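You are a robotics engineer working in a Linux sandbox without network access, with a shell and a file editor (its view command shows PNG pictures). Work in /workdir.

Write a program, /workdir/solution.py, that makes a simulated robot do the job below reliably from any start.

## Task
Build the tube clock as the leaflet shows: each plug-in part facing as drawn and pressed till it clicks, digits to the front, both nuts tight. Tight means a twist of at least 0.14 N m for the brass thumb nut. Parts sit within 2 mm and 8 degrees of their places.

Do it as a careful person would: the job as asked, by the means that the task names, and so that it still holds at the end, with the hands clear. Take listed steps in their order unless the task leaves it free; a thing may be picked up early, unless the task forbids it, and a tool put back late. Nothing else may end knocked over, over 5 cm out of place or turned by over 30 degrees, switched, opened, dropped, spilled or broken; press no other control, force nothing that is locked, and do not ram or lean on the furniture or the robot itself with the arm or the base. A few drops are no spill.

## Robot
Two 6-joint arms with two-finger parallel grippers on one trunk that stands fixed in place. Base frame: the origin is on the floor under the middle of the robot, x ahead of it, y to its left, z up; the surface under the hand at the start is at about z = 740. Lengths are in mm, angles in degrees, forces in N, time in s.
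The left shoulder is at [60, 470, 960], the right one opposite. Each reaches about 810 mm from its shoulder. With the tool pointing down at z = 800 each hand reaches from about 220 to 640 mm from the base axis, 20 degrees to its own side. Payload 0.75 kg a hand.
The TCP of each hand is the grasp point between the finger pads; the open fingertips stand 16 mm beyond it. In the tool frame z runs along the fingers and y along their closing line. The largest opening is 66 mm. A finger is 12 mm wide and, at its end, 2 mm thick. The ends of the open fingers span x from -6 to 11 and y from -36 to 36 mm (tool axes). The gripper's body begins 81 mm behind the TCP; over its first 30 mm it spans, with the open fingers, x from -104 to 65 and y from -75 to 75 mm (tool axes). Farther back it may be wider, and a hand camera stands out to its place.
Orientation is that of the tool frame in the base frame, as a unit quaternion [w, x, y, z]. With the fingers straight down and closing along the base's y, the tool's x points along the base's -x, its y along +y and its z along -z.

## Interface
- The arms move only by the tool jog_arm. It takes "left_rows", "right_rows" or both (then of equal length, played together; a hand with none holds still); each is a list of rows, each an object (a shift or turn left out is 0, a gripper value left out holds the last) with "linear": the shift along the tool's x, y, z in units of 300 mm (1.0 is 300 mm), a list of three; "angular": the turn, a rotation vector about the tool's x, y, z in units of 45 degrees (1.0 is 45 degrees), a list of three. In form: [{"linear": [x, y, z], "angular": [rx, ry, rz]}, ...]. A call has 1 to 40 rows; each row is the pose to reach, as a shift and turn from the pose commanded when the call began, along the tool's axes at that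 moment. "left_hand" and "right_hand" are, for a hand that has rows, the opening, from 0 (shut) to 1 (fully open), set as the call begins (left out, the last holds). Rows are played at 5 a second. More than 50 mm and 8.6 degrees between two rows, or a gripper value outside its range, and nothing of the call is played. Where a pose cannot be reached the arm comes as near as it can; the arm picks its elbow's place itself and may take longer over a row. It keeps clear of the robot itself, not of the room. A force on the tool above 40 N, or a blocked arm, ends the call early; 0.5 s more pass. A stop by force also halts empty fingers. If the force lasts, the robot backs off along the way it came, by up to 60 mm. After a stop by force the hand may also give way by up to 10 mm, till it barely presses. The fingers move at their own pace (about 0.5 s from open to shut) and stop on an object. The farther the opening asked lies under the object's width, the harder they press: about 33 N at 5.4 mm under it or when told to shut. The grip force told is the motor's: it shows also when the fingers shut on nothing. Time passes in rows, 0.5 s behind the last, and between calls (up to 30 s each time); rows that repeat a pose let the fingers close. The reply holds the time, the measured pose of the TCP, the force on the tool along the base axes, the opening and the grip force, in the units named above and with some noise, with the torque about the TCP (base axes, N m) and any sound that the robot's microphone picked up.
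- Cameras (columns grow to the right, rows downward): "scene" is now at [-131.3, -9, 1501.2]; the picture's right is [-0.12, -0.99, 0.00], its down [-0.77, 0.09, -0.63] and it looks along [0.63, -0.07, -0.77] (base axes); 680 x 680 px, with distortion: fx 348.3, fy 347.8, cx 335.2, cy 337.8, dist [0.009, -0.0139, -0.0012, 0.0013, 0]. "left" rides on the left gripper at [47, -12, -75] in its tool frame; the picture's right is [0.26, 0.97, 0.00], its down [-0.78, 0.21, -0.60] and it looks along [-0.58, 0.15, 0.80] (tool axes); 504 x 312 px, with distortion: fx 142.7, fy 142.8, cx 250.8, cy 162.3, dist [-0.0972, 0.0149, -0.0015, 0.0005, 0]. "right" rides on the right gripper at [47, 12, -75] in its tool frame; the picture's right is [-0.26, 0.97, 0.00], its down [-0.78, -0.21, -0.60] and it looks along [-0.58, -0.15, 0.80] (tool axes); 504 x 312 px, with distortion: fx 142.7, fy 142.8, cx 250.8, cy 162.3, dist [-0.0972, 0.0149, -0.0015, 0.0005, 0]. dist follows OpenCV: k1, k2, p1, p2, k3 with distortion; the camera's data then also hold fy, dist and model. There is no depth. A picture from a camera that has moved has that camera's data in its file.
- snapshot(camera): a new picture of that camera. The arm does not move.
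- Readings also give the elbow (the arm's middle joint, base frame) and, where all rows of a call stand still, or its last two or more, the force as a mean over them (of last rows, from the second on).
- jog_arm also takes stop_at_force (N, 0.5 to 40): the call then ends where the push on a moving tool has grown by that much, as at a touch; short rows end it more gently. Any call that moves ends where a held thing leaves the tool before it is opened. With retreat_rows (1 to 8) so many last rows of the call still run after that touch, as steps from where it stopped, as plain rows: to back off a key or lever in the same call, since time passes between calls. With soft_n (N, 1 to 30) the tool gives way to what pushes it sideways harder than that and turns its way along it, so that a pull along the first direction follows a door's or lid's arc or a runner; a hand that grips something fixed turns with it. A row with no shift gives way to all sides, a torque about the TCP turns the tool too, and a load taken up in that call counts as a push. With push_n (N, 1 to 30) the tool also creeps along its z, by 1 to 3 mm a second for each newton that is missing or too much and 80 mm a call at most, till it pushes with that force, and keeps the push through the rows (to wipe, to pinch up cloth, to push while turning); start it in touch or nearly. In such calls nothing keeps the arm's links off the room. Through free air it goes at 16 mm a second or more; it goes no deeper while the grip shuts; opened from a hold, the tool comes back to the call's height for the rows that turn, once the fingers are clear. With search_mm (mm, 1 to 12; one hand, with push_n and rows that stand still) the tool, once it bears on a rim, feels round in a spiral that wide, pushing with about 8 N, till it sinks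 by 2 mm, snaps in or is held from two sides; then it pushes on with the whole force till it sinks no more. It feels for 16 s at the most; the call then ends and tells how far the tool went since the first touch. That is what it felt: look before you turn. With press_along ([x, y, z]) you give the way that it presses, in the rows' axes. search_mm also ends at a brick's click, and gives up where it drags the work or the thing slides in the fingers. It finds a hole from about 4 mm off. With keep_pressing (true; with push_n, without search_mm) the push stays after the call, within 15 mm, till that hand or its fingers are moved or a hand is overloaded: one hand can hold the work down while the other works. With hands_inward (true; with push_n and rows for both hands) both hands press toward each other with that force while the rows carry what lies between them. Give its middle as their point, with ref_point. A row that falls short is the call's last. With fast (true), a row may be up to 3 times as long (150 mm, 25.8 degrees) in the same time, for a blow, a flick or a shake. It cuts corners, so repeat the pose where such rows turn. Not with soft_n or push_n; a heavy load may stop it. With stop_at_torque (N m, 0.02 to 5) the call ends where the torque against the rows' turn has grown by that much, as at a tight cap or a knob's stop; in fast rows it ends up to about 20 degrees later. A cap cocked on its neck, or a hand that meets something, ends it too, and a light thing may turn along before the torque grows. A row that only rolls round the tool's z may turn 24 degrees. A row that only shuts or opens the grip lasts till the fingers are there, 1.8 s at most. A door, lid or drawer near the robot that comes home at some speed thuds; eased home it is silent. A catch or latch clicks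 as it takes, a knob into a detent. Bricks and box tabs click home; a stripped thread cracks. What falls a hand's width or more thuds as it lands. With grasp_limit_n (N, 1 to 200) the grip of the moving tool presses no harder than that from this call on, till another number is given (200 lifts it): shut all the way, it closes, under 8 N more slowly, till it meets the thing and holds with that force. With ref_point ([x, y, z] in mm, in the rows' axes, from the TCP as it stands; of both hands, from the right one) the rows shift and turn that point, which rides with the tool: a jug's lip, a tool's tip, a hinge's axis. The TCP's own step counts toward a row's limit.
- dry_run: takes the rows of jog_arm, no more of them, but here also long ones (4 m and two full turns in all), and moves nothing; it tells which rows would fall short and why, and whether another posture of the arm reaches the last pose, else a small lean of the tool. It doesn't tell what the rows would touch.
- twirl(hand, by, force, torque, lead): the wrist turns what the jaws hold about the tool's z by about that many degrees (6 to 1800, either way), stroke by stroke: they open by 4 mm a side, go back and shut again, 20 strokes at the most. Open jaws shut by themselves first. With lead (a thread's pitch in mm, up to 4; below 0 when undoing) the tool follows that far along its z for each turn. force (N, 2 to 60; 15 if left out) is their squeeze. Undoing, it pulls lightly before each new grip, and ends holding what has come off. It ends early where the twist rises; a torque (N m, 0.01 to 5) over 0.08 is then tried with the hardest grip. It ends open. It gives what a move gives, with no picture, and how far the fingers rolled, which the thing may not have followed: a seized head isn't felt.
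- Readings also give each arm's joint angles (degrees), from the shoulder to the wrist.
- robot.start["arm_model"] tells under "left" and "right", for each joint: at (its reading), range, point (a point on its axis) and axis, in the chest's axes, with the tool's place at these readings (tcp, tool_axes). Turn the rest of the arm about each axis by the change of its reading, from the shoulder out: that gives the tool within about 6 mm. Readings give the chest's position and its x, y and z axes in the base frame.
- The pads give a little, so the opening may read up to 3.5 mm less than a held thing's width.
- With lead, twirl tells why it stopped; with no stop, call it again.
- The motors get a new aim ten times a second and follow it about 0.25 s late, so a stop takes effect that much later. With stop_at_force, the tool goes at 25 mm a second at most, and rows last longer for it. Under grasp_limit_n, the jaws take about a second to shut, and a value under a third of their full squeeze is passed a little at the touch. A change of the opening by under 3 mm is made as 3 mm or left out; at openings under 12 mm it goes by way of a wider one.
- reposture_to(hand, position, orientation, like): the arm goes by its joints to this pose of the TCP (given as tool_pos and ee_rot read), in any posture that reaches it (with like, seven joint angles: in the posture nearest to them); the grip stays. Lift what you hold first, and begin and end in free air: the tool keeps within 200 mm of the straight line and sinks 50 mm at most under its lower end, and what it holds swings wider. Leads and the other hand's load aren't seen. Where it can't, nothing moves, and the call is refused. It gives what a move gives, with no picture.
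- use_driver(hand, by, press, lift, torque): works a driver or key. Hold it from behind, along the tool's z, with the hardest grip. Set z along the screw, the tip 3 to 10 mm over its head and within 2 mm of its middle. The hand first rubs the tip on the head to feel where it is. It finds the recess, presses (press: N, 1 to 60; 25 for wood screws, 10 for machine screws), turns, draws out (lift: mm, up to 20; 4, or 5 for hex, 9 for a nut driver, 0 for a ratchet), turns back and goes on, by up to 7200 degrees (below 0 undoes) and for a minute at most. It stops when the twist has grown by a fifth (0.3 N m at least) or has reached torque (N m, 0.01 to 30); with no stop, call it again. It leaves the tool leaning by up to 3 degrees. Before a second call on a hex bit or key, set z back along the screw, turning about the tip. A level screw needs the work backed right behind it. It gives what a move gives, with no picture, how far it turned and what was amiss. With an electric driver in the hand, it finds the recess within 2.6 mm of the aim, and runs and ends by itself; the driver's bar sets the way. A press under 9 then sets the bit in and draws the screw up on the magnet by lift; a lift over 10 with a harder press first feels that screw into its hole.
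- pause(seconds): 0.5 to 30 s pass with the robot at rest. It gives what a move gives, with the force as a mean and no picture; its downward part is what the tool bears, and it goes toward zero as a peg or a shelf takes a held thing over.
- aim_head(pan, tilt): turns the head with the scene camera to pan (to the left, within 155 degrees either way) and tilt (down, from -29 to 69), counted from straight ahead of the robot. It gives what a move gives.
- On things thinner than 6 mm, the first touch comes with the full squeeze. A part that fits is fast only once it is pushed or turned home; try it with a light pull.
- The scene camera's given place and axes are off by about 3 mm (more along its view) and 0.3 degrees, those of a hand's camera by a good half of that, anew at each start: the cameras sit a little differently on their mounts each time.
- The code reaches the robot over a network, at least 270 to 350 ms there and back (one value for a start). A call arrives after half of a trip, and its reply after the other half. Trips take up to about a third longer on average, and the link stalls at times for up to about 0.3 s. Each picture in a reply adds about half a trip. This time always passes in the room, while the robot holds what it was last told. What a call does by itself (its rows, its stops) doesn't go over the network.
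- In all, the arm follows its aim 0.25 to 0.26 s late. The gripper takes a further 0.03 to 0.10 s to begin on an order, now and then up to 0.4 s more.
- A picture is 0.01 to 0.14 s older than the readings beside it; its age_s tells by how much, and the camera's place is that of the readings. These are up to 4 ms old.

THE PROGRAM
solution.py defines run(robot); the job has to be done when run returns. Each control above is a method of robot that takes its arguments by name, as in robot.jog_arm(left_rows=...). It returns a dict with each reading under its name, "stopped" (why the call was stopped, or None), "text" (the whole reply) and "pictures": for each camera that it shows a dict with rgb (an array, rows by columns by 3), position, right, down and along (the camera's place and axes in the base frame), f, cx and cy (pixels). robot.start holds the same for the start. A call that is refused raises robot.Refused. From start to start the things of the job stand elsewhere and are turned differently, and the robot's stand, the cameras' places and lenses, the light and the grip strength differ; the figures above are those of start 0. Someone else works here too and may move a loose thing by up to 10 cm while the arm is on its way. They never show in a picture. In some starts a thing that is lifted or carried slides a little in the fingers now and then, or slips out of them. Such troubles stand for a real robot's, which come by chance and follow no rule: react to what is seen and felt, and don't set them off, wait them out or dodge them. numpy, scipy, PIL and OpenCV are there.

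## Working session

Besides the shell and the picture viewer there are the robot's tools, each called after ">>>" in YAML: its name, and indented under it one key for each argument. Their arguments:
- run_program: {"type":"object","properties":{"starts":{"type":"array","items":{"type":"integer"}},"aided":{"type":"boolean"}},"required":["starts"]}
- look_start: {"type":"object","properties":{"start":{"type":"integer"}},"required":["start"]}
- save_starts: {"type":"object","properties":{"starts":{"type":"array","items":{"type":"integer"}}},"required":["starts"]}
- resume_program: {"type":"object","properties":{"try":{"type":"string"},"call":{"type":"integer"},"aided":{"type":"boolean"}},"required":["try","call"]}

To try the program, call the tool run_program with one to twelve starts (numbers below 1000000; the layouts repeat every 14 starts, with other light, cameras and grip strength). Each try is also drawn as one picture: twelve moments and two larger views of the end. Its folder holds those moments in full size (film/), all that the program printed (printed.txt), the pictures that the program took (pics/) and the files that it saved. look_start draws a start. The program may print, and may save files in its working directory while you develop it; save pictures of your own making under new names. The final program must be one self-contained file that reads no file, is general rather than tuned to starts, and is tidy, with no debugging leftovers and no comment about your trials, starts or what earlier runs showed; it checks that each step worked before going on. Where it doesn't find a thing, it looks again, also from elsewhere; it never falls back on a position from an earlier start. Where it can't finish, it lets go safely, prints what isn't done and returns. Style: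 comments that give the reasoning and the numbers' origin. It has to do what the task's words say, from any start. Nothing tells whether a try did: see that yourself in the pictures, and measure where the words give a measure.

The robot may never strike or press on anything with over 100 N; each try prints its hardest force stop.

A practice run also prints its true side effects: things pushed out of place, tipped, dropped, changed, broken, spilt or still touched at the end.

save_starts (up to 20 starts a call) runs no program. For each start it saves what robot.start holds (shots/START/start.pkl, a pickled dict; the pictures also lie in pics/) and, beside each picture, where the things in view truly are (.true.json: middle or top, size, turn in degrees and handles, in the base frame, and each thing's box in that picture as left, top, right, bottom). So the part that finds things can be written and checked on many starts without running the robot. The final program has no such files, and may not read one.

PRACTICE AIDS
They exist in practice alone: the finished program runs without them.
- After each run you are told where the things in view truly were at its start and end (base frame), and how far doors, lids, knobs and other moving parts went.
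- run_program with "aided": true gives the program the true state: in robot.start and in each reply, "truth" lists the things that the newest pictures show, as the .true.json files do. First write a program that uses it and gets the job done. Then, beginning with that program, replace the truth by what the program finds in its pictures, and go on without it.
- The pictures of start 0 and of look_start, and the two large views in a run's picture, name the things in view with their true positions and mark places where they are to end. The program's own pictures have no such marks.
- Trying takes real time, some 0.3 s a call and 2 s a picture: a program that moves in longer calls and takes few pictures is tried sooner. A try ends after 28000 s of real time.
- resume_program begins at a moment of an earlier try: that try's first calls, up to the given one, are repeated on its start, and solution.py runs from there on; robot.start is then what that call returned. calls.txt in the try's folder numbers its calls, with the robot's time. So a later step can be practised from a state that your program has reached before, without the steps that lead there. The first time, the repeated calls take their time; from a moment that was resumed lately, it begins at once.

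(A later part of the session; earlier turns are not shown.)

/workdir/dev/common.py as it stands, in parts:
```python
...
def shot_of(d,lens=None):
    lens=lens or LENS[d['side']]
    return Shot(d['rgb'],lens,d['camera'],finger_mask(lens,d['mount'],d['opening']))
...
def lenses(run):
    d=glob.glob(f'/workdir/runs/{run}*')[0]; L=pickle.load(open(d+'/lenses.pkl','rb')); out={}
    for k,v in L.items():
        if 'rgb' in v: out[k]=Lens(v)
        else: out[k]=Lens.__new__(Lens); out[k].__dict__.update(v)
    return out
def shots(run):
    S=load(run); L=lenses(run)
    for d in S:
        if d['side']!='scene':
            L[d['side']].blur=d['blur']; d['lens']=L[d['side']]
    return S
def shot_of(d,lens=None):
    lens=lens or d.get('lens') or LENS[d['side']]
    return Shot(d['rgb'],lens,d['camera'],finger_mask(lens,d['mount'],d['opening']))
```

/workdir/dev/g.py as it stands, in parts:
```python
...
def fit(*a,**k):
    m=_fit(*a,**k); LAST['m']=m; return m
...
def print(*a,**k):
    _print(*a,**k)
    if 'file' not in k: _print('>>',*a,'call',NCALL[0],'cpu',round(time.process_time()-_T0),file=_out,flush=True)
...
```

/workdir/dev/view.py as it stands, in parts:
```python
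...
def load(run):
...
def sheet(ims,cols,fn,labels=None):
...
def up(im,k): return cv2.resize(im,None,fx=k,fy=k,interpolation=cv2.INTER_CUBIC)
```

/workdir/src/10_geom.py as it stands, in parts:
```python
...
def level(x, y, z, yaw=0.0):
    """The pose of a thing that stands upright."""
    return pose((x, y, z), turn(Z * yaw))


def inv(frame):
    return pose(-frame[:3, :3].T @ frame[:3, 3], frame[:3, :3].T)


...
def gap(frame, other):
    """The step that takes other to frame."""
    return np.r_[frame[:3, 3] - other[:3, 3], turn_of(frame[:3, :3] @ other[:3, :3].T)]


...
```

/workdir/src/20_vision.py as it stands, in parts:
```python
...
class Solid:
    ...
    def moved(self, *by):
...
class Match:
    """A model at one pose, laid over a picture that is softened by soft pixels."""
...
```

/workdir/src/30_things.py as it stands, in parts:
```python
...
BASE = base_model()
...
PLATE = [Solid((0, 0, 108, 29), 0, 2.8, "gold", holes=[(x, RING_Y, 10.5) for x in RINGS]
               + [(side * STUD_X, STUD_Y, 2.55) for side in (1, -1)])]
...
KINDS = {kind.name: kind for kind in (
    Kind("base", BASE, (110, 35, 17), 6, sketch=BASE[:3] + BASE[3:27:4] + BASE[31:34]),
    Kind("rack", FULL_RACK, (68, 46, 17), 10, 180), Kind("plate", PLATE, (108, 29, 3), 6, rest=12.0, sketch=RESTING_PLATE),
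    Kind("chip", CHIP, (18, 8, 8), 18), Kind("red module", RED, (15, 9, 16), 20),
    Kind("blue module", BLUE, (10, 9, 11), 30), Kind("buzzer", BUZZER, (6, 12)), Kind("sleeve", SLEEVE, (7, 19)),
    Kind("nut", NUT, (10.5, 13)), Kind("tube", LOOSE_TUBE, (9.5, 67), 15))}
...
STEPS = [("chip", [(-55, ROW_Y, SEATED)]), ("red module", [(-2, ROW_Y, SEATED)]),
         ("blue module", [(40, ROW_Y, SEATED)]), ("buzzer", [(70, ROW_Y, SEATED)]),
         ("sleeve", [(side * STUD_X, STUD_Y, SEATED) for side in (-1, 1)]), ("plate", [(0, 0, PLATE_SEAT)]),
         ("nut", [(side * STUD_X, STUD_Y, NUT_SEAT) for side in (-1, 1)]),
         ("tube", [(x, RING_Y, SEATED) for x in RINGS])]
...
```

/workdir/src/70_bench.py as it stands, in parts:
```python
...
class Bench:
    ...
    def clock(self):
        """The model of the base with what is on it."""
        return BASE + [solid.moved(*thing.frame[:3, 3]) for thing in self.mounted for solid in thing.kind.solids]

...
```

```bash
cd /workdir; awk '/== plate/{f=1} f' runs/032_start5/out.txt | cut -c1-170 | head -30;  awk '/== plate/{f=1} f' runs/032_start2/out.txt | cut -c1-170 | head -12; awk '/== plate/{f=1} f' runs/032_start4/out.txt | cut -c1-170 | grep -v '^   T' | head -100
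```

```text
== plate call 271
  plan plate [600.7 -53.5] -124.58 right lean 15 roll -12 w 14 to [299.4 -29.0] leeway 0.49 22.34
   loose #65 plate 0.9 0.82 moved [-3.6 -2.3 -0.2] err [7.1 0.2 0.0] 0.2
   loose #66 plate 0.9 0.69 moved [-0.0 0.1 0.0] err [7.1 0.3 0.0] 0.2
  took plate open 12.7 grip 33.2 hold [-8.6 28.9 24.3] call 284
   held #67 0.81 moved [-0.5 0.6 -1.3 -0.9 -0.4 -2.5] err [6.7 1.8 -0.5] -0.3 tilt 2
   base #67 0.79 0.79 moved [0.0 -0.3 0.7 -0.0] err [6.4 1.7 -0.0] -0.4
   held #68 0.79 moved [-1.3 0.7 -2.9 -0.2 -7.2 -1.5] err [6.5 1.4 2.7] -0.6 tilt 1
   base #68 0.69 0.65 moved [-0.2 0.1 -0.1 -0.1] err [6.3 1.8 -0.1] -0.5
  lined [-0.2 0.8 1.3 -0.1 -0.0 -0.2]
   held #69 0.81 moved [0.2 -0.0 0.4 -0.0 0.6 -0.1] err [7.3 1.6 2.3] -0.3 tilt 8
   base #69 0.77 0.44 moved [-0.2 -0.1 -0.0 0.2] err [7.1 1.7 -0.2] -0.3
  hole 43.5 [0.1 0.3 6.5 -0.7 -0.0 0.0] err [7.3 1.6 2.3] -0.3 tilt 8
   held #70 0.81 moved [-0.4 0.1 -0.7 0.2 -2.7 -0.0] err [7.2 1.6 1.9] -0.4 tilt 4
   base #70 0.67 0.42 moved [0.2 0.1 0.3 0.1] err [7.2 1.8 0.1] -0.2
  hole 39.34 [-0.8 1.1 1.8 2.7 -0.2 -0.3] err [7.2 1.6 1.9] -0.4 tilt 4
   call 298 None  [-0.6, -0.5, -4.0]
  felt, F [-1.2 -2.7 5.0]
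   held #71 0.89 moved [-1.3 -0.3 -2.1 0.7 -7.0 0.6] err [7.1 1.6 0.8] -0.6 tilt 7
   base #71 0.6 0.38 moved [1.3 -0.2 -1.0 -0.5] err [7.6 0.5 -0.9] -0.6
  hole 39.66 [-2.1 -0.4 1.3 10.0 -0.4 0.1] err [7.1 1.6 0.8] -0.6 tilt 7
   held #72 0.86 moved [-0.3 -0.0 -1.5 0.5 -4.4 0.1] err [6.7 1.3 0.1] -0.6 tilt 3
   base #72 0.61 0.28 moved [-0.1 1.2 -0.3 -0.1] err [7.6 1.7 -1.2] -0.7
  hole 38.92 [-0.5 -0.8 0.8 4.7 -0.4 0.1] err [6.7 1.3 0.1] -0.6 tilt 3
>> Trying again: the base is not where it was. call 307 cpu 132
== recover call 307 last shot #73 last score 0.5
 line 1911, in finish  line 1880, in build  line 1794, in mount  line 1781, in see_mounted  line 1401, in see_base
>> Trying again: the base is not in sight. call 316 cpu 136
== recover call 316 last shot #74 last score -0.96
 line 1990, in recover l',NCALL[0],'last shot',n_(),'last score',LAST['m'].score); say(*[l.strip()[19:] for l in EXC[-1].split('\n') if 'File' in l and not l.endswith('in
== plate call 360
  plan plate [634.7 32.5] -77.09 none
  plan plate [634.7 32.5] -77.09 none
>> Trying again: the plate is out of reach. call 360 cpu 138
== recover call 360 last shot #76 last score 0.61
 line 1911, in finish  line 1880, in build  line 1787, in mount  line 1604, in fetch  line 1541, in shift
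survey #77 base err [2.4 2.3 0.0] -0.7 plat err [2.7 1.5 0.0] -0.1|nut err [1.4 1.3 0.0]|nut err [0.6 2.2 0.0] rack 
== plate call 369
  plan plate [634.7 32.5] -77.11 none
  plan plate [634.7 32.5] -77.11 none
>> Trying again: the plate is out of reach. call 369 cpu 142
== recover call 369 last shot #77 last score 0.01
== plate call 255
  plan plate [583.6 -95.5] -102.63 right lean 15 roll 0 w 14 to [299.8 -16.9] leeway 6.59 33.36
   loose #62 plate 0.91 0.78 moved [0.7 1.5 0.1] err [-0.7 2.0 0.0] -0.5
   loose #63 plate 0.92 0.67 moved [0.1 0.2 -0.0] err [-0.6 2.2 0.0] -0.6
  took plate open 12.6 grip 33.4 hold [-9.1 30.5 17.8] call 266
   held #64 0.62 moved [-0.8 0.5 -0.0 0.7 -1.8 -0.1] err [0.2 1.1 3.0] 0.3 tilt 4
   base #64 0.78 0.79 moved [-0.6 -0.0 0.5 0.0] err [0.2 1.1 0.2] 0.0
   held #65 0.68 moved [-0.1 -0.3 -0.1 -0.1 -0.4 -0.0] err [-0.4 0.7 2.9] -0.4 tilt 7
   base #65 0.72 0.62 moved [0.0 -0.1 0.1 -0.0] err [0.3 1.0 0.3] -0.0
  lined [0.4 0.0 2.6 -0.0 -0.2 0.0]
   held #66 0.73 moved [-0.1 0.0 0.0 -0.1 -0.0 0.0] err [0.1 1.1 3.1] 0.2 tilt 7
   base #66 0.78 0.52 moved [-0.1 -0.2 0.2 0.1] err [0.1 0.9 0.4] 0.1
  hole 43.66 [-0.2 -0.1 6.6 -0.2 -0.0 0.1] err [0.1 1.1 3.1] 0.2 tilt 7
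   held #67 0.88 moved [0.9 -0.2 1.6 -0.1 3.8 0.1] err [-0.6 0.7 0.2] 0.2 tilt 4
   base #67 0.73 0.48 moved [0.1 0.3 0.0 0.0] err [0.2 1.2 0.4] 0.1
  hole 36.93 [-0.5 0.1 -0.3 -3.7 0.3 0.1] err [-0.6 0.7 0.2] 0.2 tilt 4
   base #68 0.74 0.39 moved [-0.0 -0.1 0.0 -0.0] err [0.1 1.1 0.5] 0.0
  mounted #68 plate 0.91 [-0.5 0.1 -1.0 -0.1 0.1 -0.0] true err [-0.9 0.1 0.5] 0.0
>> plate: in place call 280 cpu 107
== nut call 280
  plan nut [557.9 -244.4] 0.0 right lean -0 roll -0 w 21.0 to [306.7 -114.7] leeway 13.85 37.9
   loose #69 nut 0.96 1.0 moved [2.8 1.6 -0.0] err [-0.3 1.2 0.0]
   loose #70 nut 0.86 1.0 moved [-0.4 -0.2 0.0] err [-0.6 1.1 0.0]
  took nut open 19.0 grip 33.0 hold [3.0 0.0 20.2] call 289
   held #71 0.86 moved [-0.7 -0.2 0.1 0.0 -0.6 -0.0] err [0.0 0.9 -0.2] tilt 1
   base #71 0.92 0.41 moved [-0.2 -0.6 -1.2 -0.1] err [0.0 0.6 -0.8] -0.0
   held #72 0.69 moved [-0.1 -0.2 -0.3 -0.0 -0.0 0.1] err [1.1 1.5 0.1] tilt 1
   base #72 0.93 0.28 moved [0.6 0.7 0.5 0.0] err [0.6 1.3 -0.3] 0.0
  lined [-0.2 -0.4 3.3 -0.1 0.0 -0.1]
   held #73 0.82 moved [0.3 0.3 0.2 0.1 0.2 -0.1] err [0.2 1.3 0.2] tilt 1
   base #73 0.87 0.28 moved [-0.1 -0.1 -0.2 -0.1] err [0.6 1.1 -0.4] -0.1
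  hole 45.69 [-0.9 0.3 5.7 -0.0 -0.2 0.1] err [0.2 1.3 0.2] tilt 1
   held #74 0.81 moved [-0.0 -0.0 0.0 -0.0 -0.0 0.0] err [0.3 0.9 0.4]
   base #74 0.86 0.29 moved [-0.1 0.4 0.1 -0.1] err [0.5 1.6 -0.3] -0.2
  hole 44.72 [-1.1 0.7 4.7 -0.1 0.2 -0.2] err [0.3 0.9 0.4]
   base #75 0.92 0.39 moved [0.2 -0.6 -0.4 0.1] err [0.7 1.0 -0.7] -0.1
  mounted #75 nut 0.85 [-1.5 0.7 0.2 0.3 0.2 -0.0] true err [-0.0 -0.8 -0.2]
>> nut: in place call 307 cpu 122
   base #76 0.64 0.99 moved [-0.1 0.9 0.0 0.1] err [0.6 1.9 -0.7] 0.0
  twist 148.8 open 19.0 T -0.01 [(784.0, 99.0), (740.0, 104.0)]
   base #77 0.64 0.97 moved [-1.0 1.0 0.5 -0.3] err [0.6 0.9 -0.1] -0.2
  twist 148.59 open 19.0 T 0.02 [(783.0, 160.0), (740.0, 104.0)]
   base #78 0.64 0.97 moved [-0.8 0.3 -0.6 -0.4] err [-0.3 1.2 -0.7] 0.3
  twist 148.5 open 19.0 T -0.02 [(782.0, -140.0), (740.0, 104.0)]
   base #79 0.66 0.97 moved [-0.5 -0.3 -0.1 -1.5] err [-0.7 1.9 -0.8] -0.2
  twist 149.11 open 19.0 T -0.08 [(782.0, -80.0), (740.0, 104.0)]
   base #80 0.65 0.97 moved [0.9 -1.3 0.1 -1.6] err [-0.8 1.5 -0.7] 0.1
  twist 148.7 open 19.0 T -0.05 [(781.0, -19.0), (740.0, 104.0)]
   base #81 0.63 0.97 moved [1.0 -0.4 0.2 -1.2] err [0.2 2.1 -0.5] -0.0
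  twist 148.11 open 19.0 T 0.02 [(780.0, 42.0), (740.0, 104.0)]
   base #82 0.64 0.97 moved [-0.6 -0.1 0.2 -0.9] err [0.6 1.1 -0.3] 0.1
  twist 148.91 open 19.0 T 0.03 [(780.0, 102.0), (740.0, 104.0)]
   base #83 0.64 0.97 moved [-0.1 1.7 -0.3 -0.2] err [-0.6 1.8 -0.6] -0.1
   call 386 stopped in row 13 (right hand): the torque grew by the amount asked; the commanded pose is 
  twist -61.87 open 19.0 T -0.13 [(779.0, 14.0), (740.0, 104.0)]
== nut call 389
  plan nut [756.0 -327.2] 0.0 none
  plan nut [756.0 -327.2] 0.0 right lean 45 roll -0 w 21.0 to [515.0 -325.0] leeway 1.98 21.05
   loose #84 nut 0.89 1.0 moved [0.7 4.7 -0.0] err [-1.3 2.5 0.0]
   loose #85 nut 0.88 1.0 moved [-0.4 -0.4 -0.0] err [-1.7 2.2 0.0]
  took nut open 19.0 grip 33.5 hold [12.6 0.0 15.8] call 402
  plan nut [517.3 -324.1] -59.42 right lean 10 roll 0 w 21.0 to [309.4 82.2] leeway 30.93 11.5
   loose #86 nut 0.95 1.0 moved [-0.1 -2.4 -0.0] err [0.2 1.5 0.0]
   loose #87 nut 0.96 1.0 moved [-0.4 0.3 0.0] err [-0.2 1.8 0.0]
  took nut open 19.4 grip 33.5 hold [6.2 0.0 20.9] call 420
   held #88 0.82 moved [-0.5 -0.1 0.3 -0.0 -0.7 0.0] err [-0.3 2.0 0.3] tilt 1
   base #88 0.84 0.99 moved [0.0 0.7 -0.1 -1.6] err [-0.6 1.4 -0.7] -0.7
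   held #89 0.8 moved [-0.2 -0.1 -0.0 -0.0 -0.0 0.0] err [0.5 1.6 0.2] tilt 1
   base #89 0.72 0.97 moved [-0.6 -0.1 0.4 -0.1] err [-1.2 1.4 -0.3] -0.8
  lined [0.2 -0.1 3.6 0.0 -0.1 -0.0]
   held #90 0.89 moved [0.5 0.1 -0.0 0.0 1.1 -0.1] err [-0.5 1.8 -0.6] tilt 6
   base #90 0.73 0.96 moved [0.0 0.2 -0.4 0.0] err [-1.2 1.6 -0.7] -0.7
  hole 47.57 [-1.1 0.8 7.6 -0.1 -1.1 0.2] err [-0.5 1.8 -0.6] tilt 6
   call 432 stopped in row 3 (right hand): it sank and bears again, or is held from two sides; the com  [0.8, 2.0, -3.1]
  felt, F [1.4 0.9 -1.6]
   held #91 0.9 moved [0.6 0.0 0.1 -0.0 -1.0 0.0] err [-0.2 2.2 -1.1]
   base #91 0.69 0.95 moved [-1.8 3.7 1.1 -3.3] err [-2.0 1.3 -0.2] -0.1
  hole 44.48 [0.1 0.4 4.5 0.4 0.7 2.5] err [-0.2 2.2 -1.1]
   held #92 0.85 moved [-0.0 -0.2 -0.1 -0.0 -0.0 0.0] err [0.4 2.6 -0.4]
   base #92 0.66 0.95 moved [2.5 2.0 -0.3 -1.1] err [-1.4 2.3 -0.4] -0.2
  hole 44.46 [0.3 0.6 4.5 -0.0 -0.1 -0.0] err [0.4 2.6 -0.4]
   base #93 0.85 0.94 moved [4.0 2.7 -0.5 -1.4] err [-1.4 2.0 -0.4] -0.6
  mounted #93 nut 0.89 [0.3 0.5 -0.5 0.1 0.4 0.0] true err [0.2 2.2 -0.1]
>> nut: in place call 441 cpu 158
   base #94 0.78 0.99 moved [-1.0 -0.1 0.1 -0.2] err [-2.4 2.0 -0.3] -0.7
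   call 451 stopped in row 3 (left hand): the torque grew by the amount asked; the commanded pose is n 
  twist 150.07 open 19.0 T 0.0 [(780.0, 8.0), (784.0, 140.0)]
== tighten call 454
   base #95 0.68 0.94 moved [1.7 1.2 -0.2 0.3] err [-0.7 3.2 -0.5] -0.5
   base #96 0.83 0.98 moved [1.2 -2.0 0.2 -0.6] err [0.5 1.1 -0.3] -0.0
>> nut: tight at 0.27 N m call 483 cpu 161
== tighten call 483
   base #97 0.66 0.94 moved [0.2 1.6 -0.8 -2.1] err [0.8 0.7 -1.1] -0.1
   base #98 0.56 0.99 moved [-2.4 2.2 0.5 -0.7] err [-1.8 2.0 -0.5] -0.8
>> Trying again: the nut slips in the fingers. call 523 cpu 165
== recover call 523 last shot #98 last score 0.56
 line 2031, in run  line 2035, in main  line 1911, in finish  line 1885, in build  line 1871, in tighten
survey #99 base err [-0.7 1.6 0.0] -0.4  rack 
== tighten call 532
   base #100 0.71 0.95 moved [1.0 -1.2 -1.0 -0.1] err [0.3 0.4 -1.0] -0.5
```

```bash
cd /workdir; cat > dev/b1.py <<'E'
from common import *
def clock_of(T):
    b=[t for t in T if t['name']=='clock base'][0]
    return b
def model(stage):
    m=list(BASE)
    for name,places in STEPS:
        for p in places:
            if stage<=0: return m
            m+=[s.moved(*p) for s in KINDS[name].solids]; stage-=1
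    return m
if __name__=='__main__':
  ims=[]
  for run,i,stage in (('032_start1',95,8),('032_start1',96,8),('032_start1',111,9),('032_start5',73,7)):
    S=shots(run); d=S[min(i,len(S)-1)]; sh=shot_of(d)
    m=fit(sh,model(stage),d['base'],(4,4,1.5,.3,.3,2),(1.5,.7,0)); print(m.score,gap(m.frame,d['base']))
    m=Match(sh,model(stage),m.frame)
    ims+=[up(m.image,3),up(m.drawn,3)]
  sheet(ims,2,'/workdir/v/a.png')
E
cd dev; timeout 100 python b1.py
```

```text
-0.005809664726257324 [-0.45 -0.38 -0.44 -0.02 -0.1   0.66]
-0.08852183818817139 [-1.04  0.33 -0.71 -0.02 -0.03  0.45]
0.6866011321544647 [ 0.88  0.11 -0.17 -0.04 -0.03 -0.55]
0.852715477347374 [-0.59 -0.27  1.37 -0.02 -0.25  0.24]
```

View /workdir/v/a.png

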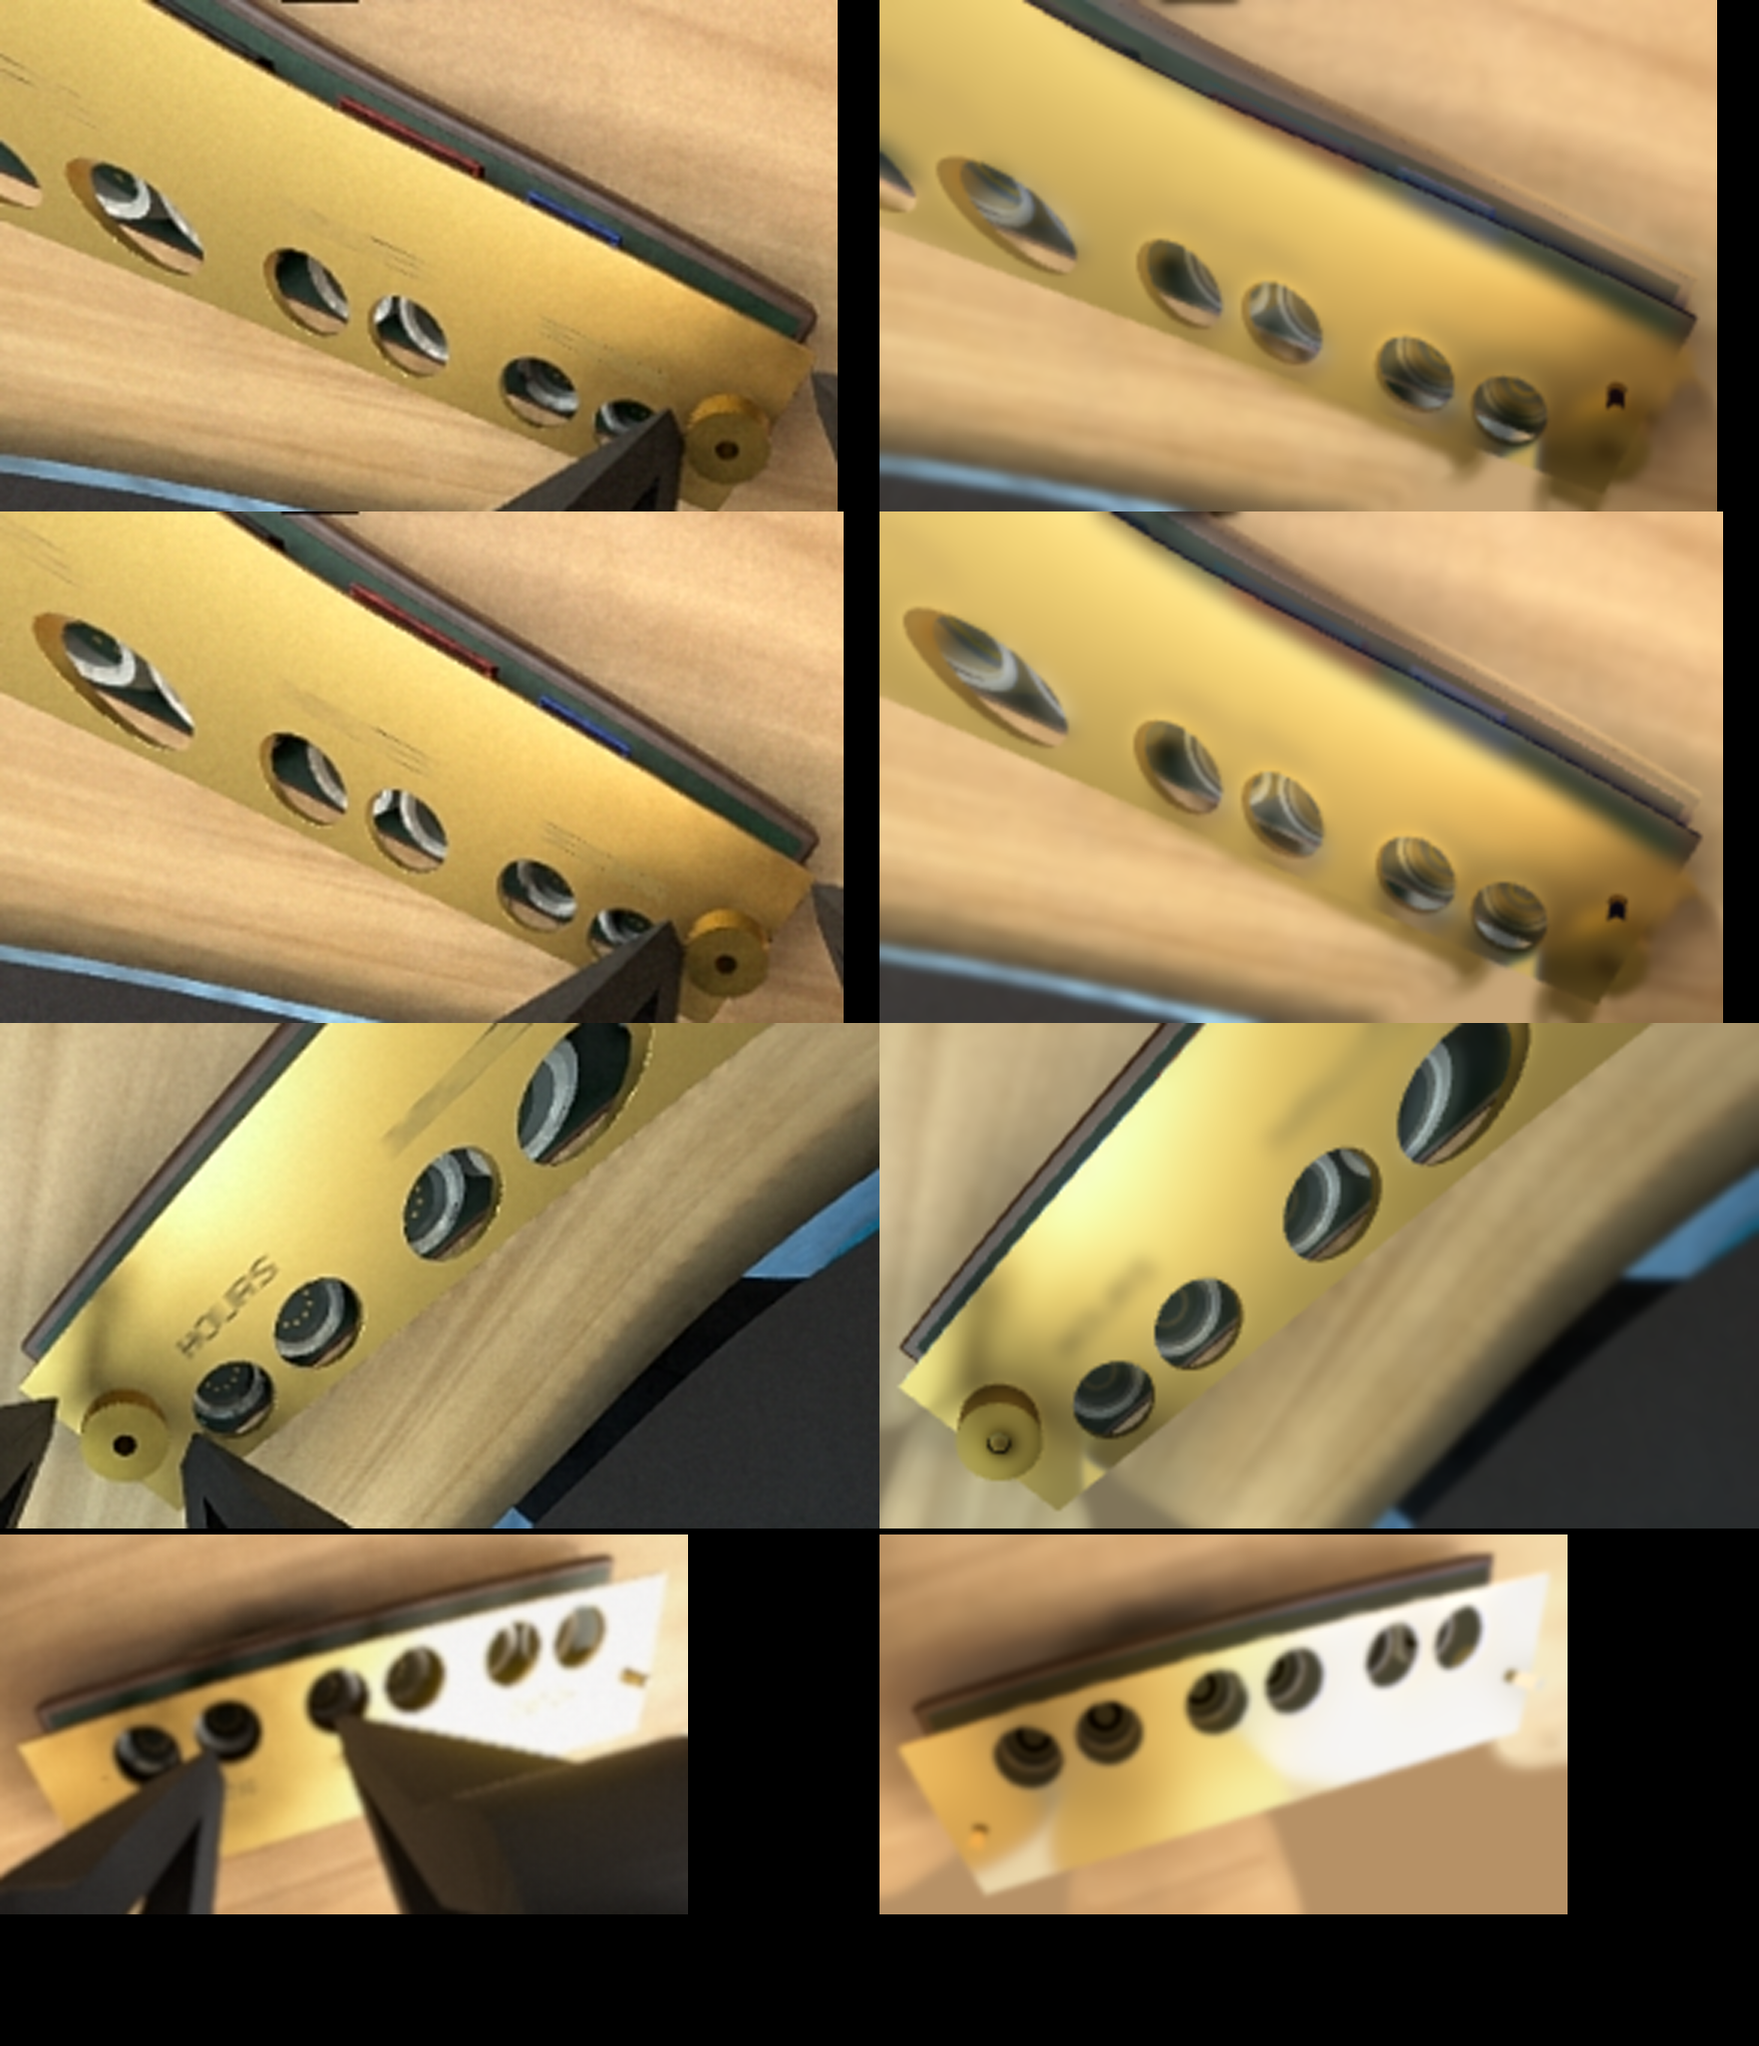

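```bash
cd /workdir; cat >> dev/common.py <<'E'

def state(run,call):
    d=glob.glob(f'/workdir/runs/{run}*')[0]; L=lenses(run); G=globals()
    class U(pickle.Unpickler):
        def find_class(self,m,n): return G[n] if m=='sol' else super().find_class(m,n)
        def persistent_load(self,i):
            if i[0]=='kind': return KINDS[i[1]]
            if i[0]=='robot': return None
            L[i[1]].blur=i[2]; return L[i[1]]
    return U(open(f'{d}/state{call}.pkl','rb')).load()
def states(run): return sorted(int(f.split('state')[-1][:-4]) for f in glob.glob(f'/workdir/runs/{run}*/state*.pkl'))
NAMES={'base':'clock base','plate':'gold cover plate','rack':'tube rack','chip':'controller chip','red module':'red power module','blue module':'blue timer module','buzzer':'round buzzer','sleeve':'black sleeve','nut':'brass thumb nut','tube':'digit tube'}
def true(d,name): return [t for t in d['truth'] or [] if t['name']==NAMES[name]]
def trio(m,k=3): return [up(m.image,k),up(m.drawn,k),up(128+3*m.error,k)]
E
cat > dev/b1.py <<'E'
from common import *
ims=[]
for run,i,call in (('032_start1',95,451),('032_start1',96,451),('032_start4',98,523),('032_start4',80,389)):
    S=shots(run); d=S[i]; sh=shot_of(d); J=state(run,call); M=J.bench.clock()
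    m=fit(sh,M,d['base'],(4,4,1.5,.3,.3,2),(1.5,.7,0)); print(m.score,gap(m.frame,d['base']))
    p=fit(sh,PLATE,m.frame@level(0,0,37),(2,2,2,1,1,1),(1,0)); print('   plate',p.score,gap(inv(m.frame)@p.frame,level(0,0,37)))
    ims+=[i[:,:] for i in trio(m,2)]
sheet(ims,3,'/workdir/v/a.png')
E
cd dev; timeout 100 python b1.py
```

```text
-0.04278361797332764 [-0.12 -0.32 -0.22 -0.02 -0.08  1.03]
   plate 0.1624574065208435 [-0.2   0.01  0.28  0.85 -1.19  0.36]
-0.1316819190979004 [-0.94  0.3  -0.61 -0.03 -0.03  0.48]
   plate 0.07053834199905396 [-0.6  -0.22  0.57  1.53 -0.93  0.86]
0.5617412030696869 [-2.36  2.13  0.51 -0.18 -0.22 -0.67]
   plate 0.7298392355442047 [-0.12 -0.34 -0.04  1.41 -0.45  0.26]
0.6394928693771362 [ 0.82 -1.08 -0.2  -0.01 -0.04 -1.55]
   plate 0.754716232419014 [ 0.19 -0.19 -0.29  0.12  0.2  -0.4 ]
```

View /workdir/v/a.png

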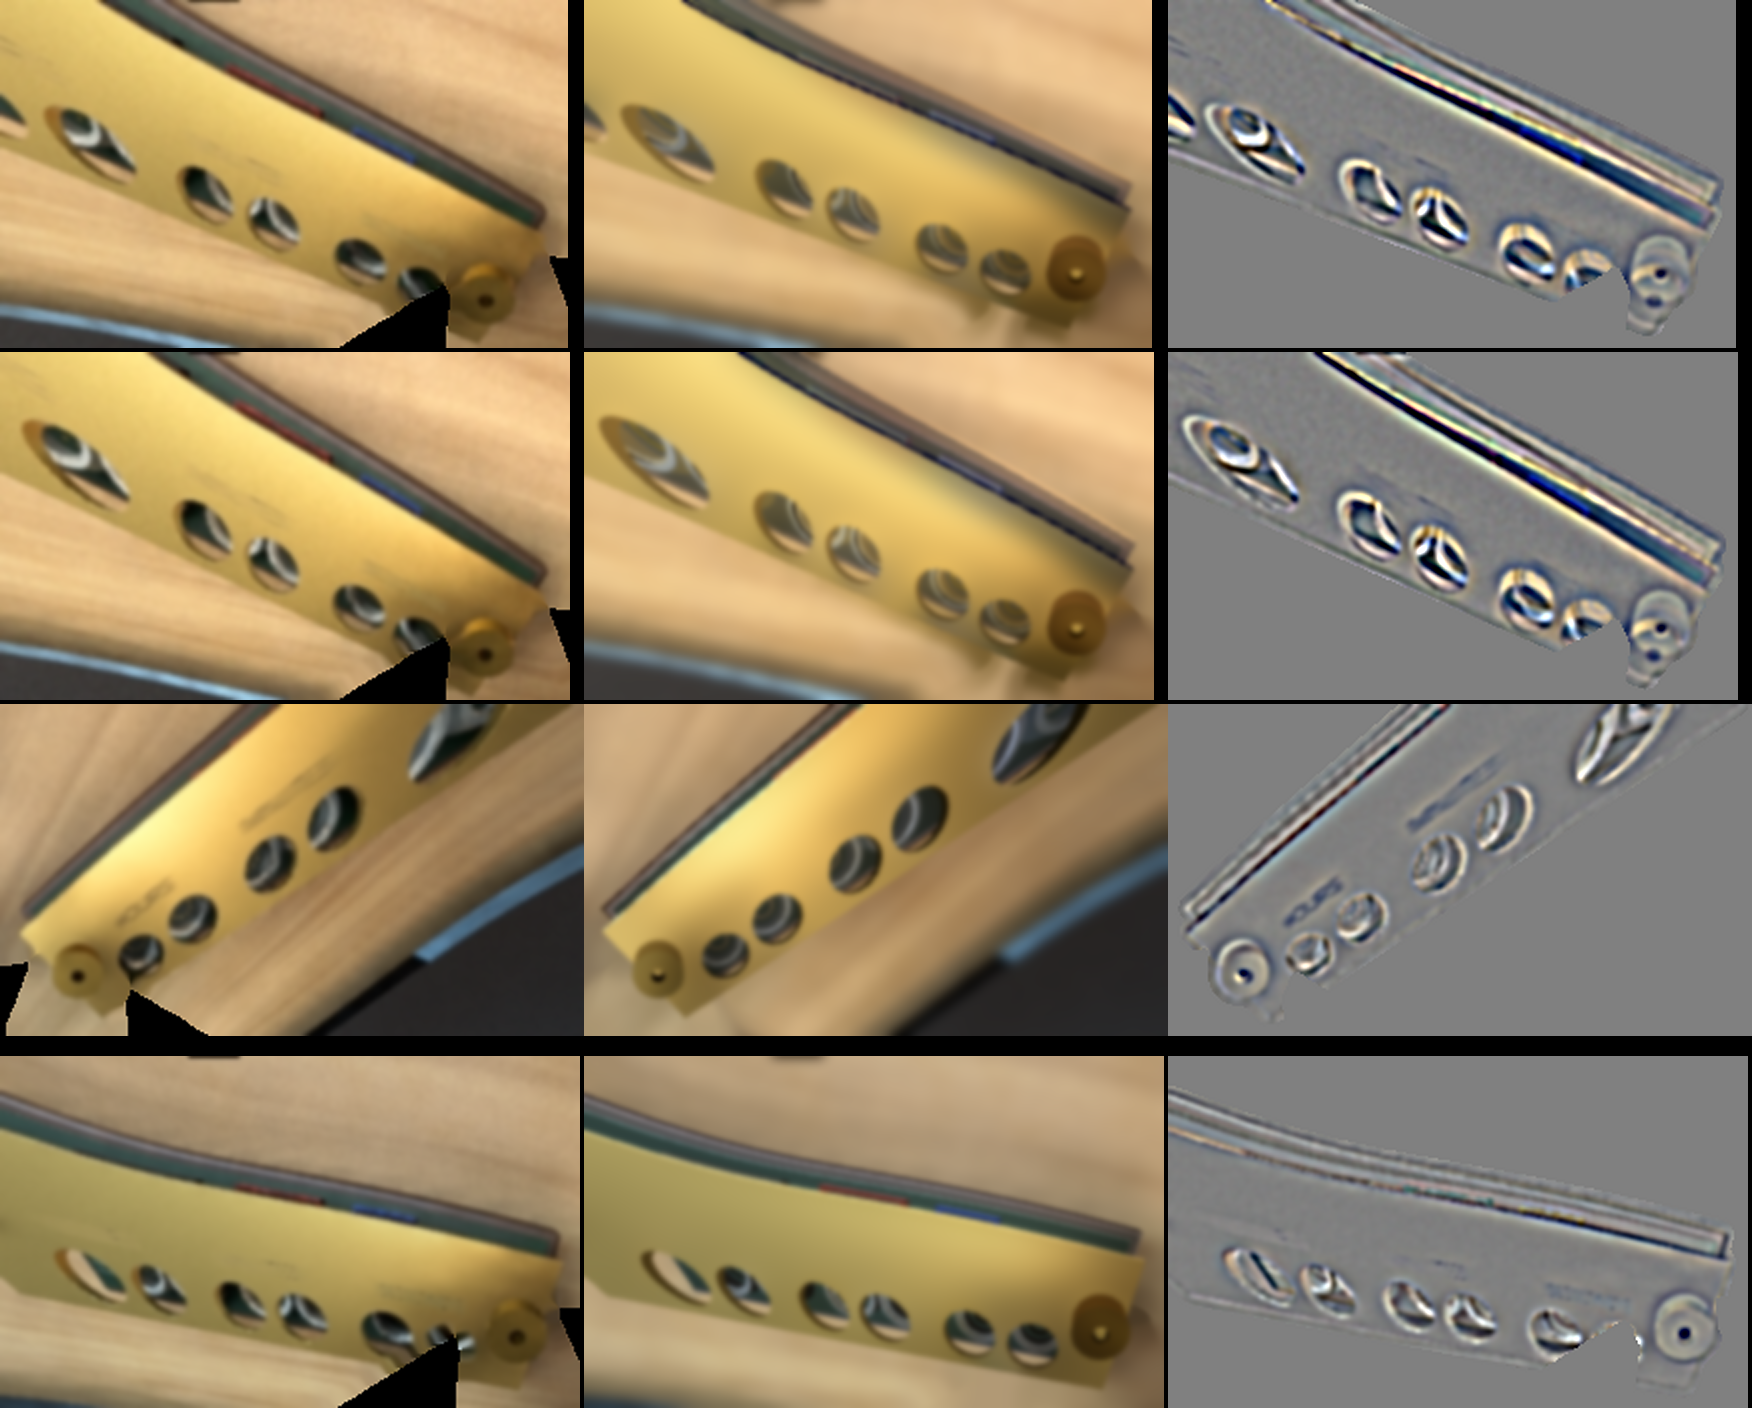

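```bash
cd /workdir; awk '/== chip/{f=1} f' runs/032_start3/out.txt | cut -c1-170 | head -90; grep -n "call [0-9]* " runs/032_start*/out.txt | grep -v "^[^ ]*:==\|>>" | cut -c1-220
```

```text
== chip call 68
  plan chip [604.2 -467.6] -72.0 right lean -0 roll -0 w 16 to [314.5 35.7] leeway 14.87 10.75
   loose #24 chip 0.79 1.0 moved [-0.0 3.8 8.3] err [3.2 0.2 0.0] 0.3
   loose #25 chip 0.92 1.0 moved [-0.2 -0.2 -0.4] err [3.0 -0.1 0.0] -0.1
  took chip open 14.5 grip 28.7 hold [3.4 0.0 20.1] call 78
   held #26 0.88 moved [-1.6 -0.0 -0.3 0.0 0.7 0.0] err [2.2 2.2 -0.1] -0.4 tilt 1
   base #26 0.87 0.81 moved [-0.1 0.0 0.2 -0.1] err [2.2 1.7 0.2] -0.3
   held #27 0.85 moved [-0.2 0.0 0.2 -0.0 -0.3 -0.0] err [2.8 2.6 -0.1] -0.3
   base #27 0.87 0.79 moved [0.1 0.0 0.0 0.0] err [2.3 1.8 0.3] -0.3
  lined [0.1 0.2 2.5 -0.1 0.1 -0.0]
   press 8.0 F [-0.2 -3.1 10.9] moved [-0.1 0.2 -0.3] z 20.2
   press 15.0 F [0.4 0.8 18.9] moved [-0.2 0.1 -0.7] z 19.5
   held #28 0.86 moved [0.1 0.1 -0.2 0.1 0.3 -0.1] err [2.6 2.2 -0.5] -0.4 tilt 5
   base #28 0.85 0.79 moved [-0.2 -0.3 0.1 -0.0] err [2.1 1.5 0.4] -0.3
   held #29 0.88 moved [-0.0 0.1 0.0 0.1 0.4 -0.0] err [3.0 2.2 -0.8] -0.3 tilt 5
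   base #29 0.86 0.79 moved [0.1 0.3 -0.1 0.0] err [2.2 1.8 0.3] -0.3
   held #30 0.85 moved [-0.1 -0.0 0.1 -0.0 -0.3 -0.0] err [2.9 2.9 -0.9] -0.3 tilt 4
   base #30 0.86 0.79 moved [-0.2 -0.0 -0.0 -0.0] err [2.0 1.8 0.3] -0.3
  lined [0.1 0.2 2.2 -0.0 0.1 0.1]
   call 103 None  [3.5, -0.1, -1.7]
  felt, F [2.1 7.4 3.4]
   press 8.0 F [1.3 6.5 12.7] moved [0.1 -0.4 -0.1] z 18.3
   press 15.0 F [1.1 7.2 19.3] moved [-0.1 -0.4 0.2] z 18.5
   held #31 0.83 moved [-0.1 -0.2 -0.2 -0.0 0.4 0.0] err [2.3 2.8 -0.8] 0.0 tilt 2
   base #31 0.83 0.8 moved [4.9 0.1 0.1 -1.1] err [1.9 1.9 0.4] -0.5
   base #32 0.9 0.87 moved [5.4 -0.9 -0.5 -2.5] err [2.3 2.0 -0.1] 0.0
   press 8.0 F [0.4 1.0 12.2] moved [0.0 -0.4 -0.4] None
   HEARD snap 121
   press 15.0 F [2.4 3.9 22.0] moved [-0.1 0.2 -0.7] None
   base #33 0.9 0.84 moved [-0.4 0.4 0.1 -0.1] err [1.9 2.4 0.0] -0.0
  mounted #33 chip 0.64 [-0.4 -0.1 -1.3 0.0 0.4 0.6] true err [2.8 2.1 -0.0] -0.0
>> chip: in place call 124 cpu 90
== red module call 124
  plan red module [519.9 -164.3] 80.0 right lean -0 roll -0 w 18 to [324.0 -18.8] leeway 13.59 20.76
   loose #34 red module 0.98 1.0 moved [-3.9 2.0 1.1] err [3.0 1.7 0.0] -0.9
   loose #35 red module 0.89 1.0 moved [-0.1 0.3 0.3] err [2.8 2.0 0.0] -0.6
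  took red module open 17.2 grip 28.6 hold [2.4 0.0 22.0] call 135
   held #36 0.92 moved [-2.9 0.1 -0.6 0.0 0.5 0.0] err [2.8 1.7 0.1] 0.2 tilt 1
   base #36 0.89 0.76 moved [0.5 -0.1 -0.1 0.0] err [2.3 2.3 -0.1] -0.0
   held #37 0.93 moved [-0.0 0.0 -0.2 -0.0 -0.1 0.0] err [2.3 2.5 0.2] 0.6
   base #37 0.88 0.75 moved [-0.4 0.0 0.3 0.1] err [1.9 2.3 0.2] 0.0
  lined [0.1 0.3 2.7 -0.0 0.0 -0.1]
   press 8.0 F [1.4 3.8 10.9] moved [0.0 0.2 -0.2] z 21.0
   press 15.0 F [2.1 3.7 17.8] moved [-0.4 -0.2 -1.3] z 19.7
   held #38 0.85 moved [-0.3 -0.0 -0.1 0.2 0.2 -0.2] err [2.5 2.5 -0.8] 0.0 tilt 6
   base #38 0.87 0.75 moved [0.1 -0.0 0.2 0.0] err [2.0 2.3 0.4] 0.0
   held #39 0.83 moved [-0.1 -0.1 -0.1 0.2 0.0 -0.1] err [2.8 2.8 -0.6] 0.2 tilt 6
   base #39 0.88 0.76 moved [0.0 -0.1 -0.5 -0.0] err [2.0 2.2 -0.1] -0.0
   held #40 0.84 moved [-0.2 0.1 0.0 -0.0 -0.3 0.0] err [2.2 2.3 -0.9] 0.0 tilt 5
   base #40 0.88 0.76 moved [0.0 -0.1 0.3 0.0] err [2.0 2.1 0.2] 0.0
  lined [0.4 -0.0 4.2 0.0 -0.1 -0.2]
   call 157 None  [-2.9, -2.9, -2.1]
  felt, F [0.9 1.4 0.8]
   press 8.0 F [3.2 4.9 11.5] moved [-0.4 -0.4 -0.6] z 17.5
   HEARD snap 160
   press 15.0 F [2.4 1.4 14.8] moved [-0.2 -0.2 -0.6] z 16.9
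   base #41 0.91 0.84 moved [-1.3 -2.3 -0.3 -0.9] err [2.8 1.8 -0.1] 0.1
  mounted #41 red module 0.93 [-0.1 0.2 -0.0 0.3 0.0 -0.5] true err [2.9 2.3 -0.1] 0.1
>> red module: in place call 165 cpu 93
== blue module call 165
  plan blue module [403.0 -184.4] -150.0 right lean -0 roll -0 w 18 to [319.3 -63.5] leeway 30.89 27.69
   loose #42 blue module 0.92 1.0 moved [0.3 -0.3 4.9] err [2.3 1.3 -0.5] -1.1
   loose #43 blue module 0.85 1.0 moved [0.3 0.1 0.8] err [2.6 1.4 -0.5] -0.3
  took blue module open 17.2 grip 28.9 hold [4.5 0.0 22.6] call 176
   held #44 0.76 moved [-0.1 0.1 -0.0 -0.0 -0.2 0.1] err [2.0 2.2 -1.1] -0.1 tilt 1
   base #44 0.85 0.73 moved [-0.3 -0.1 0.1 0.1] err [2.5 1.7 -0.0] 0.2
   held #45 0.91 moved [0.2 -0.0 -0.1 0.0 0.2 -0.1] err [2.1 1.8 -0.9] -0.1
   base #45 0.81 0.73 moved [0.1 0.1 0.1 0.0] err [2.5 1.8 0.1] 0.2
  lined [-0.9 0.7 3.4 0.2 0.3 0.1]
   press 8.0 F [0.3 2.0 13.1] moved [-0.0 0.0 0.0] z 24.7
   press 15.0 F [-0.3 1.6 19.4] moved [-0.1 -0.1 -0.1] z 24.6
   held #46 0.85 moved [1.3 0.2 0.7 0.1 -0.0 -0.1] err [1.3 0.1 2.7] -0.3 tilt 3
   base #46 0.79 0.72 moved [-0.2 -0.1 0.2 -0.1] err [2.3 1.7 0.2] 0.1
>> Trying again: the blue module is no longer in the hand. call 193 cpu 95
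== recover call 193 last shot #46 last score 0.79
 line 1790, in mount  line 1697, in plug_in  line 1722, in enter  line 1677, in line_up  line 1453, in check_hold
survey #47 base err [2.8 1.8 0.0] 0.2 plat err [4.7 0.2 0.0] -0.1|slee err [4.3 -2.4 0.0]|nut err [8.4 -3.2 0.0]|slee err [3.8 -0.0 0.0]|nut err [7.6 -0.9 0.0]|buzz [664.
== blue module call 202
  plan blue module [439.0 412.6] 90.0 left lean 15 roll -0 w 18 to [319.4 -63.5] leeway 38.0 15.97
>> Trying again: the blue module is not where it was. call 205 cpu 101
== recover call 205 last shot #48 last score 0.45
 line 1880, in build  line 1787, in mount  line 1600, in fetch  line 1465, in take  line 1425, in see_loose
survey #49 base err [2.8 1.9 0.0] 0.1 plat err [4.7 0.3 0.0] -0.1|slee err [4.3 -2.4 0.0]|nut err [8.4 -3.2 0.0]|slee err [3.8 -0.0 0.0]|nut err [7.6 -0.9 0.0]|buzz [664.
== blue module call 214
  plan blue module [561.7 -89.1] -90.0 none
  plan blue module [561.7 -89.1] -90.0 none
>> Trying again: the blue module is out of reach. call 214 cpu 109
== recover call 214 last shot #49 last score -0.01
 line 1911, in finish  line 1880, in build  line 1787, in mount  line 1604, in fetch  line 1541, in shift
survey #50 base err [2.7 1.9 0.0] 0.1 plat err [4.7 0.2 0.0] -0.1|slee err [4.3 -2.4 0.0]|nut err [8.4 -3.2 0.0]|slee err [3.8 -0.0 0.0]|nut err [7.6 -0.9 0.0]|buzz [664.
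runs/032_start1/out.txt:71:   call 184 None  [-2.2, 1.6, -2.7]
runs/032_start1/out.txt:179:   call 365 stopped in row 3 (left hand): it sank and bears again, or is held from two sides; the comm  [0.8, -1.9, -5.8]
runs/032_start1/out.txt:203:   call 394 None  [-2.3, -4.3, -3.8]
runs/032_start1/out.txt:239:   call 485 stopped in row 3 (right hand): it sank and bears again, or is held from two sides; the com  [-1.3, -3.4, -4.1]
runs/032_start1/out.txt:265:   call 575 stopped in row 12 (left hand): the torque grew by the amount asked; the commanded pose is  
runs/032_start2/out.txt:45:   call 132 None  [-12.5, 0.7, -3.2]
runs/032_start2/out.txt:157:   call 346 stopped in row 3 (right hand): it sank and bears again, or is held from two sides; the com  [-0.4, -1.3, -15.5]
runs/032_start2/out.txt:165:   call 351 None  [-4.5, -9.6, -1.1]
runs/032_start3/out.txt:35:   call 103 None  [3.5, -0.1, -1.7]
runs/032_start3/out.txt:67:   call 157 None  [-2.9, -2.9, -2.1]
runs/032_start4/out.txt:98:   call 211 stopped in row 3 (left hand): it sank and bears again, or is held from two sides; the comm  [-5.9, 4.6, -31.1]
runs/032_start4/out.txt:122:   call 246 stopped in row 3 (right hand): it sank and bears again, or is held from two sides; the com  [1.9, -2.7, -10.9]
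runs/032_start4/out.txt:186:   call 386 stopped in row 13 (right hand): the torque grew by the amount asked; the commanded pose is 
runs/032_start4/out.txt:206:   call 432 stopped in row 3 (right hand): it sank and bears again, or is held from two sides; the com  [0.8, 2.0, -3.1]
runs/032_start4/out.txt:218:   call 451 stopped in row 3 (left hand): the torque grew by the amount asked; the commanded pose is n 
runs/032_start5/out.txt:105:   call 228 stopped in row 3 (right hand): it sank and bears again, or is held from two sides; the com  [-1.7, 2.7, -31.3]
runs/032_start5/out.txt:129:   call 262 stopped in row 3 (right hand): it sank and bears again, or is held from two sides; the com  [-0.1, -2.3, -30.1]
runs/032_start5/out.txt:156:   call 298 None  [-0.6, -0.5, -4.0]
runs/032_start6/out.txt:76:   call 201 None  [5.5, -5.5, -2.3]
```

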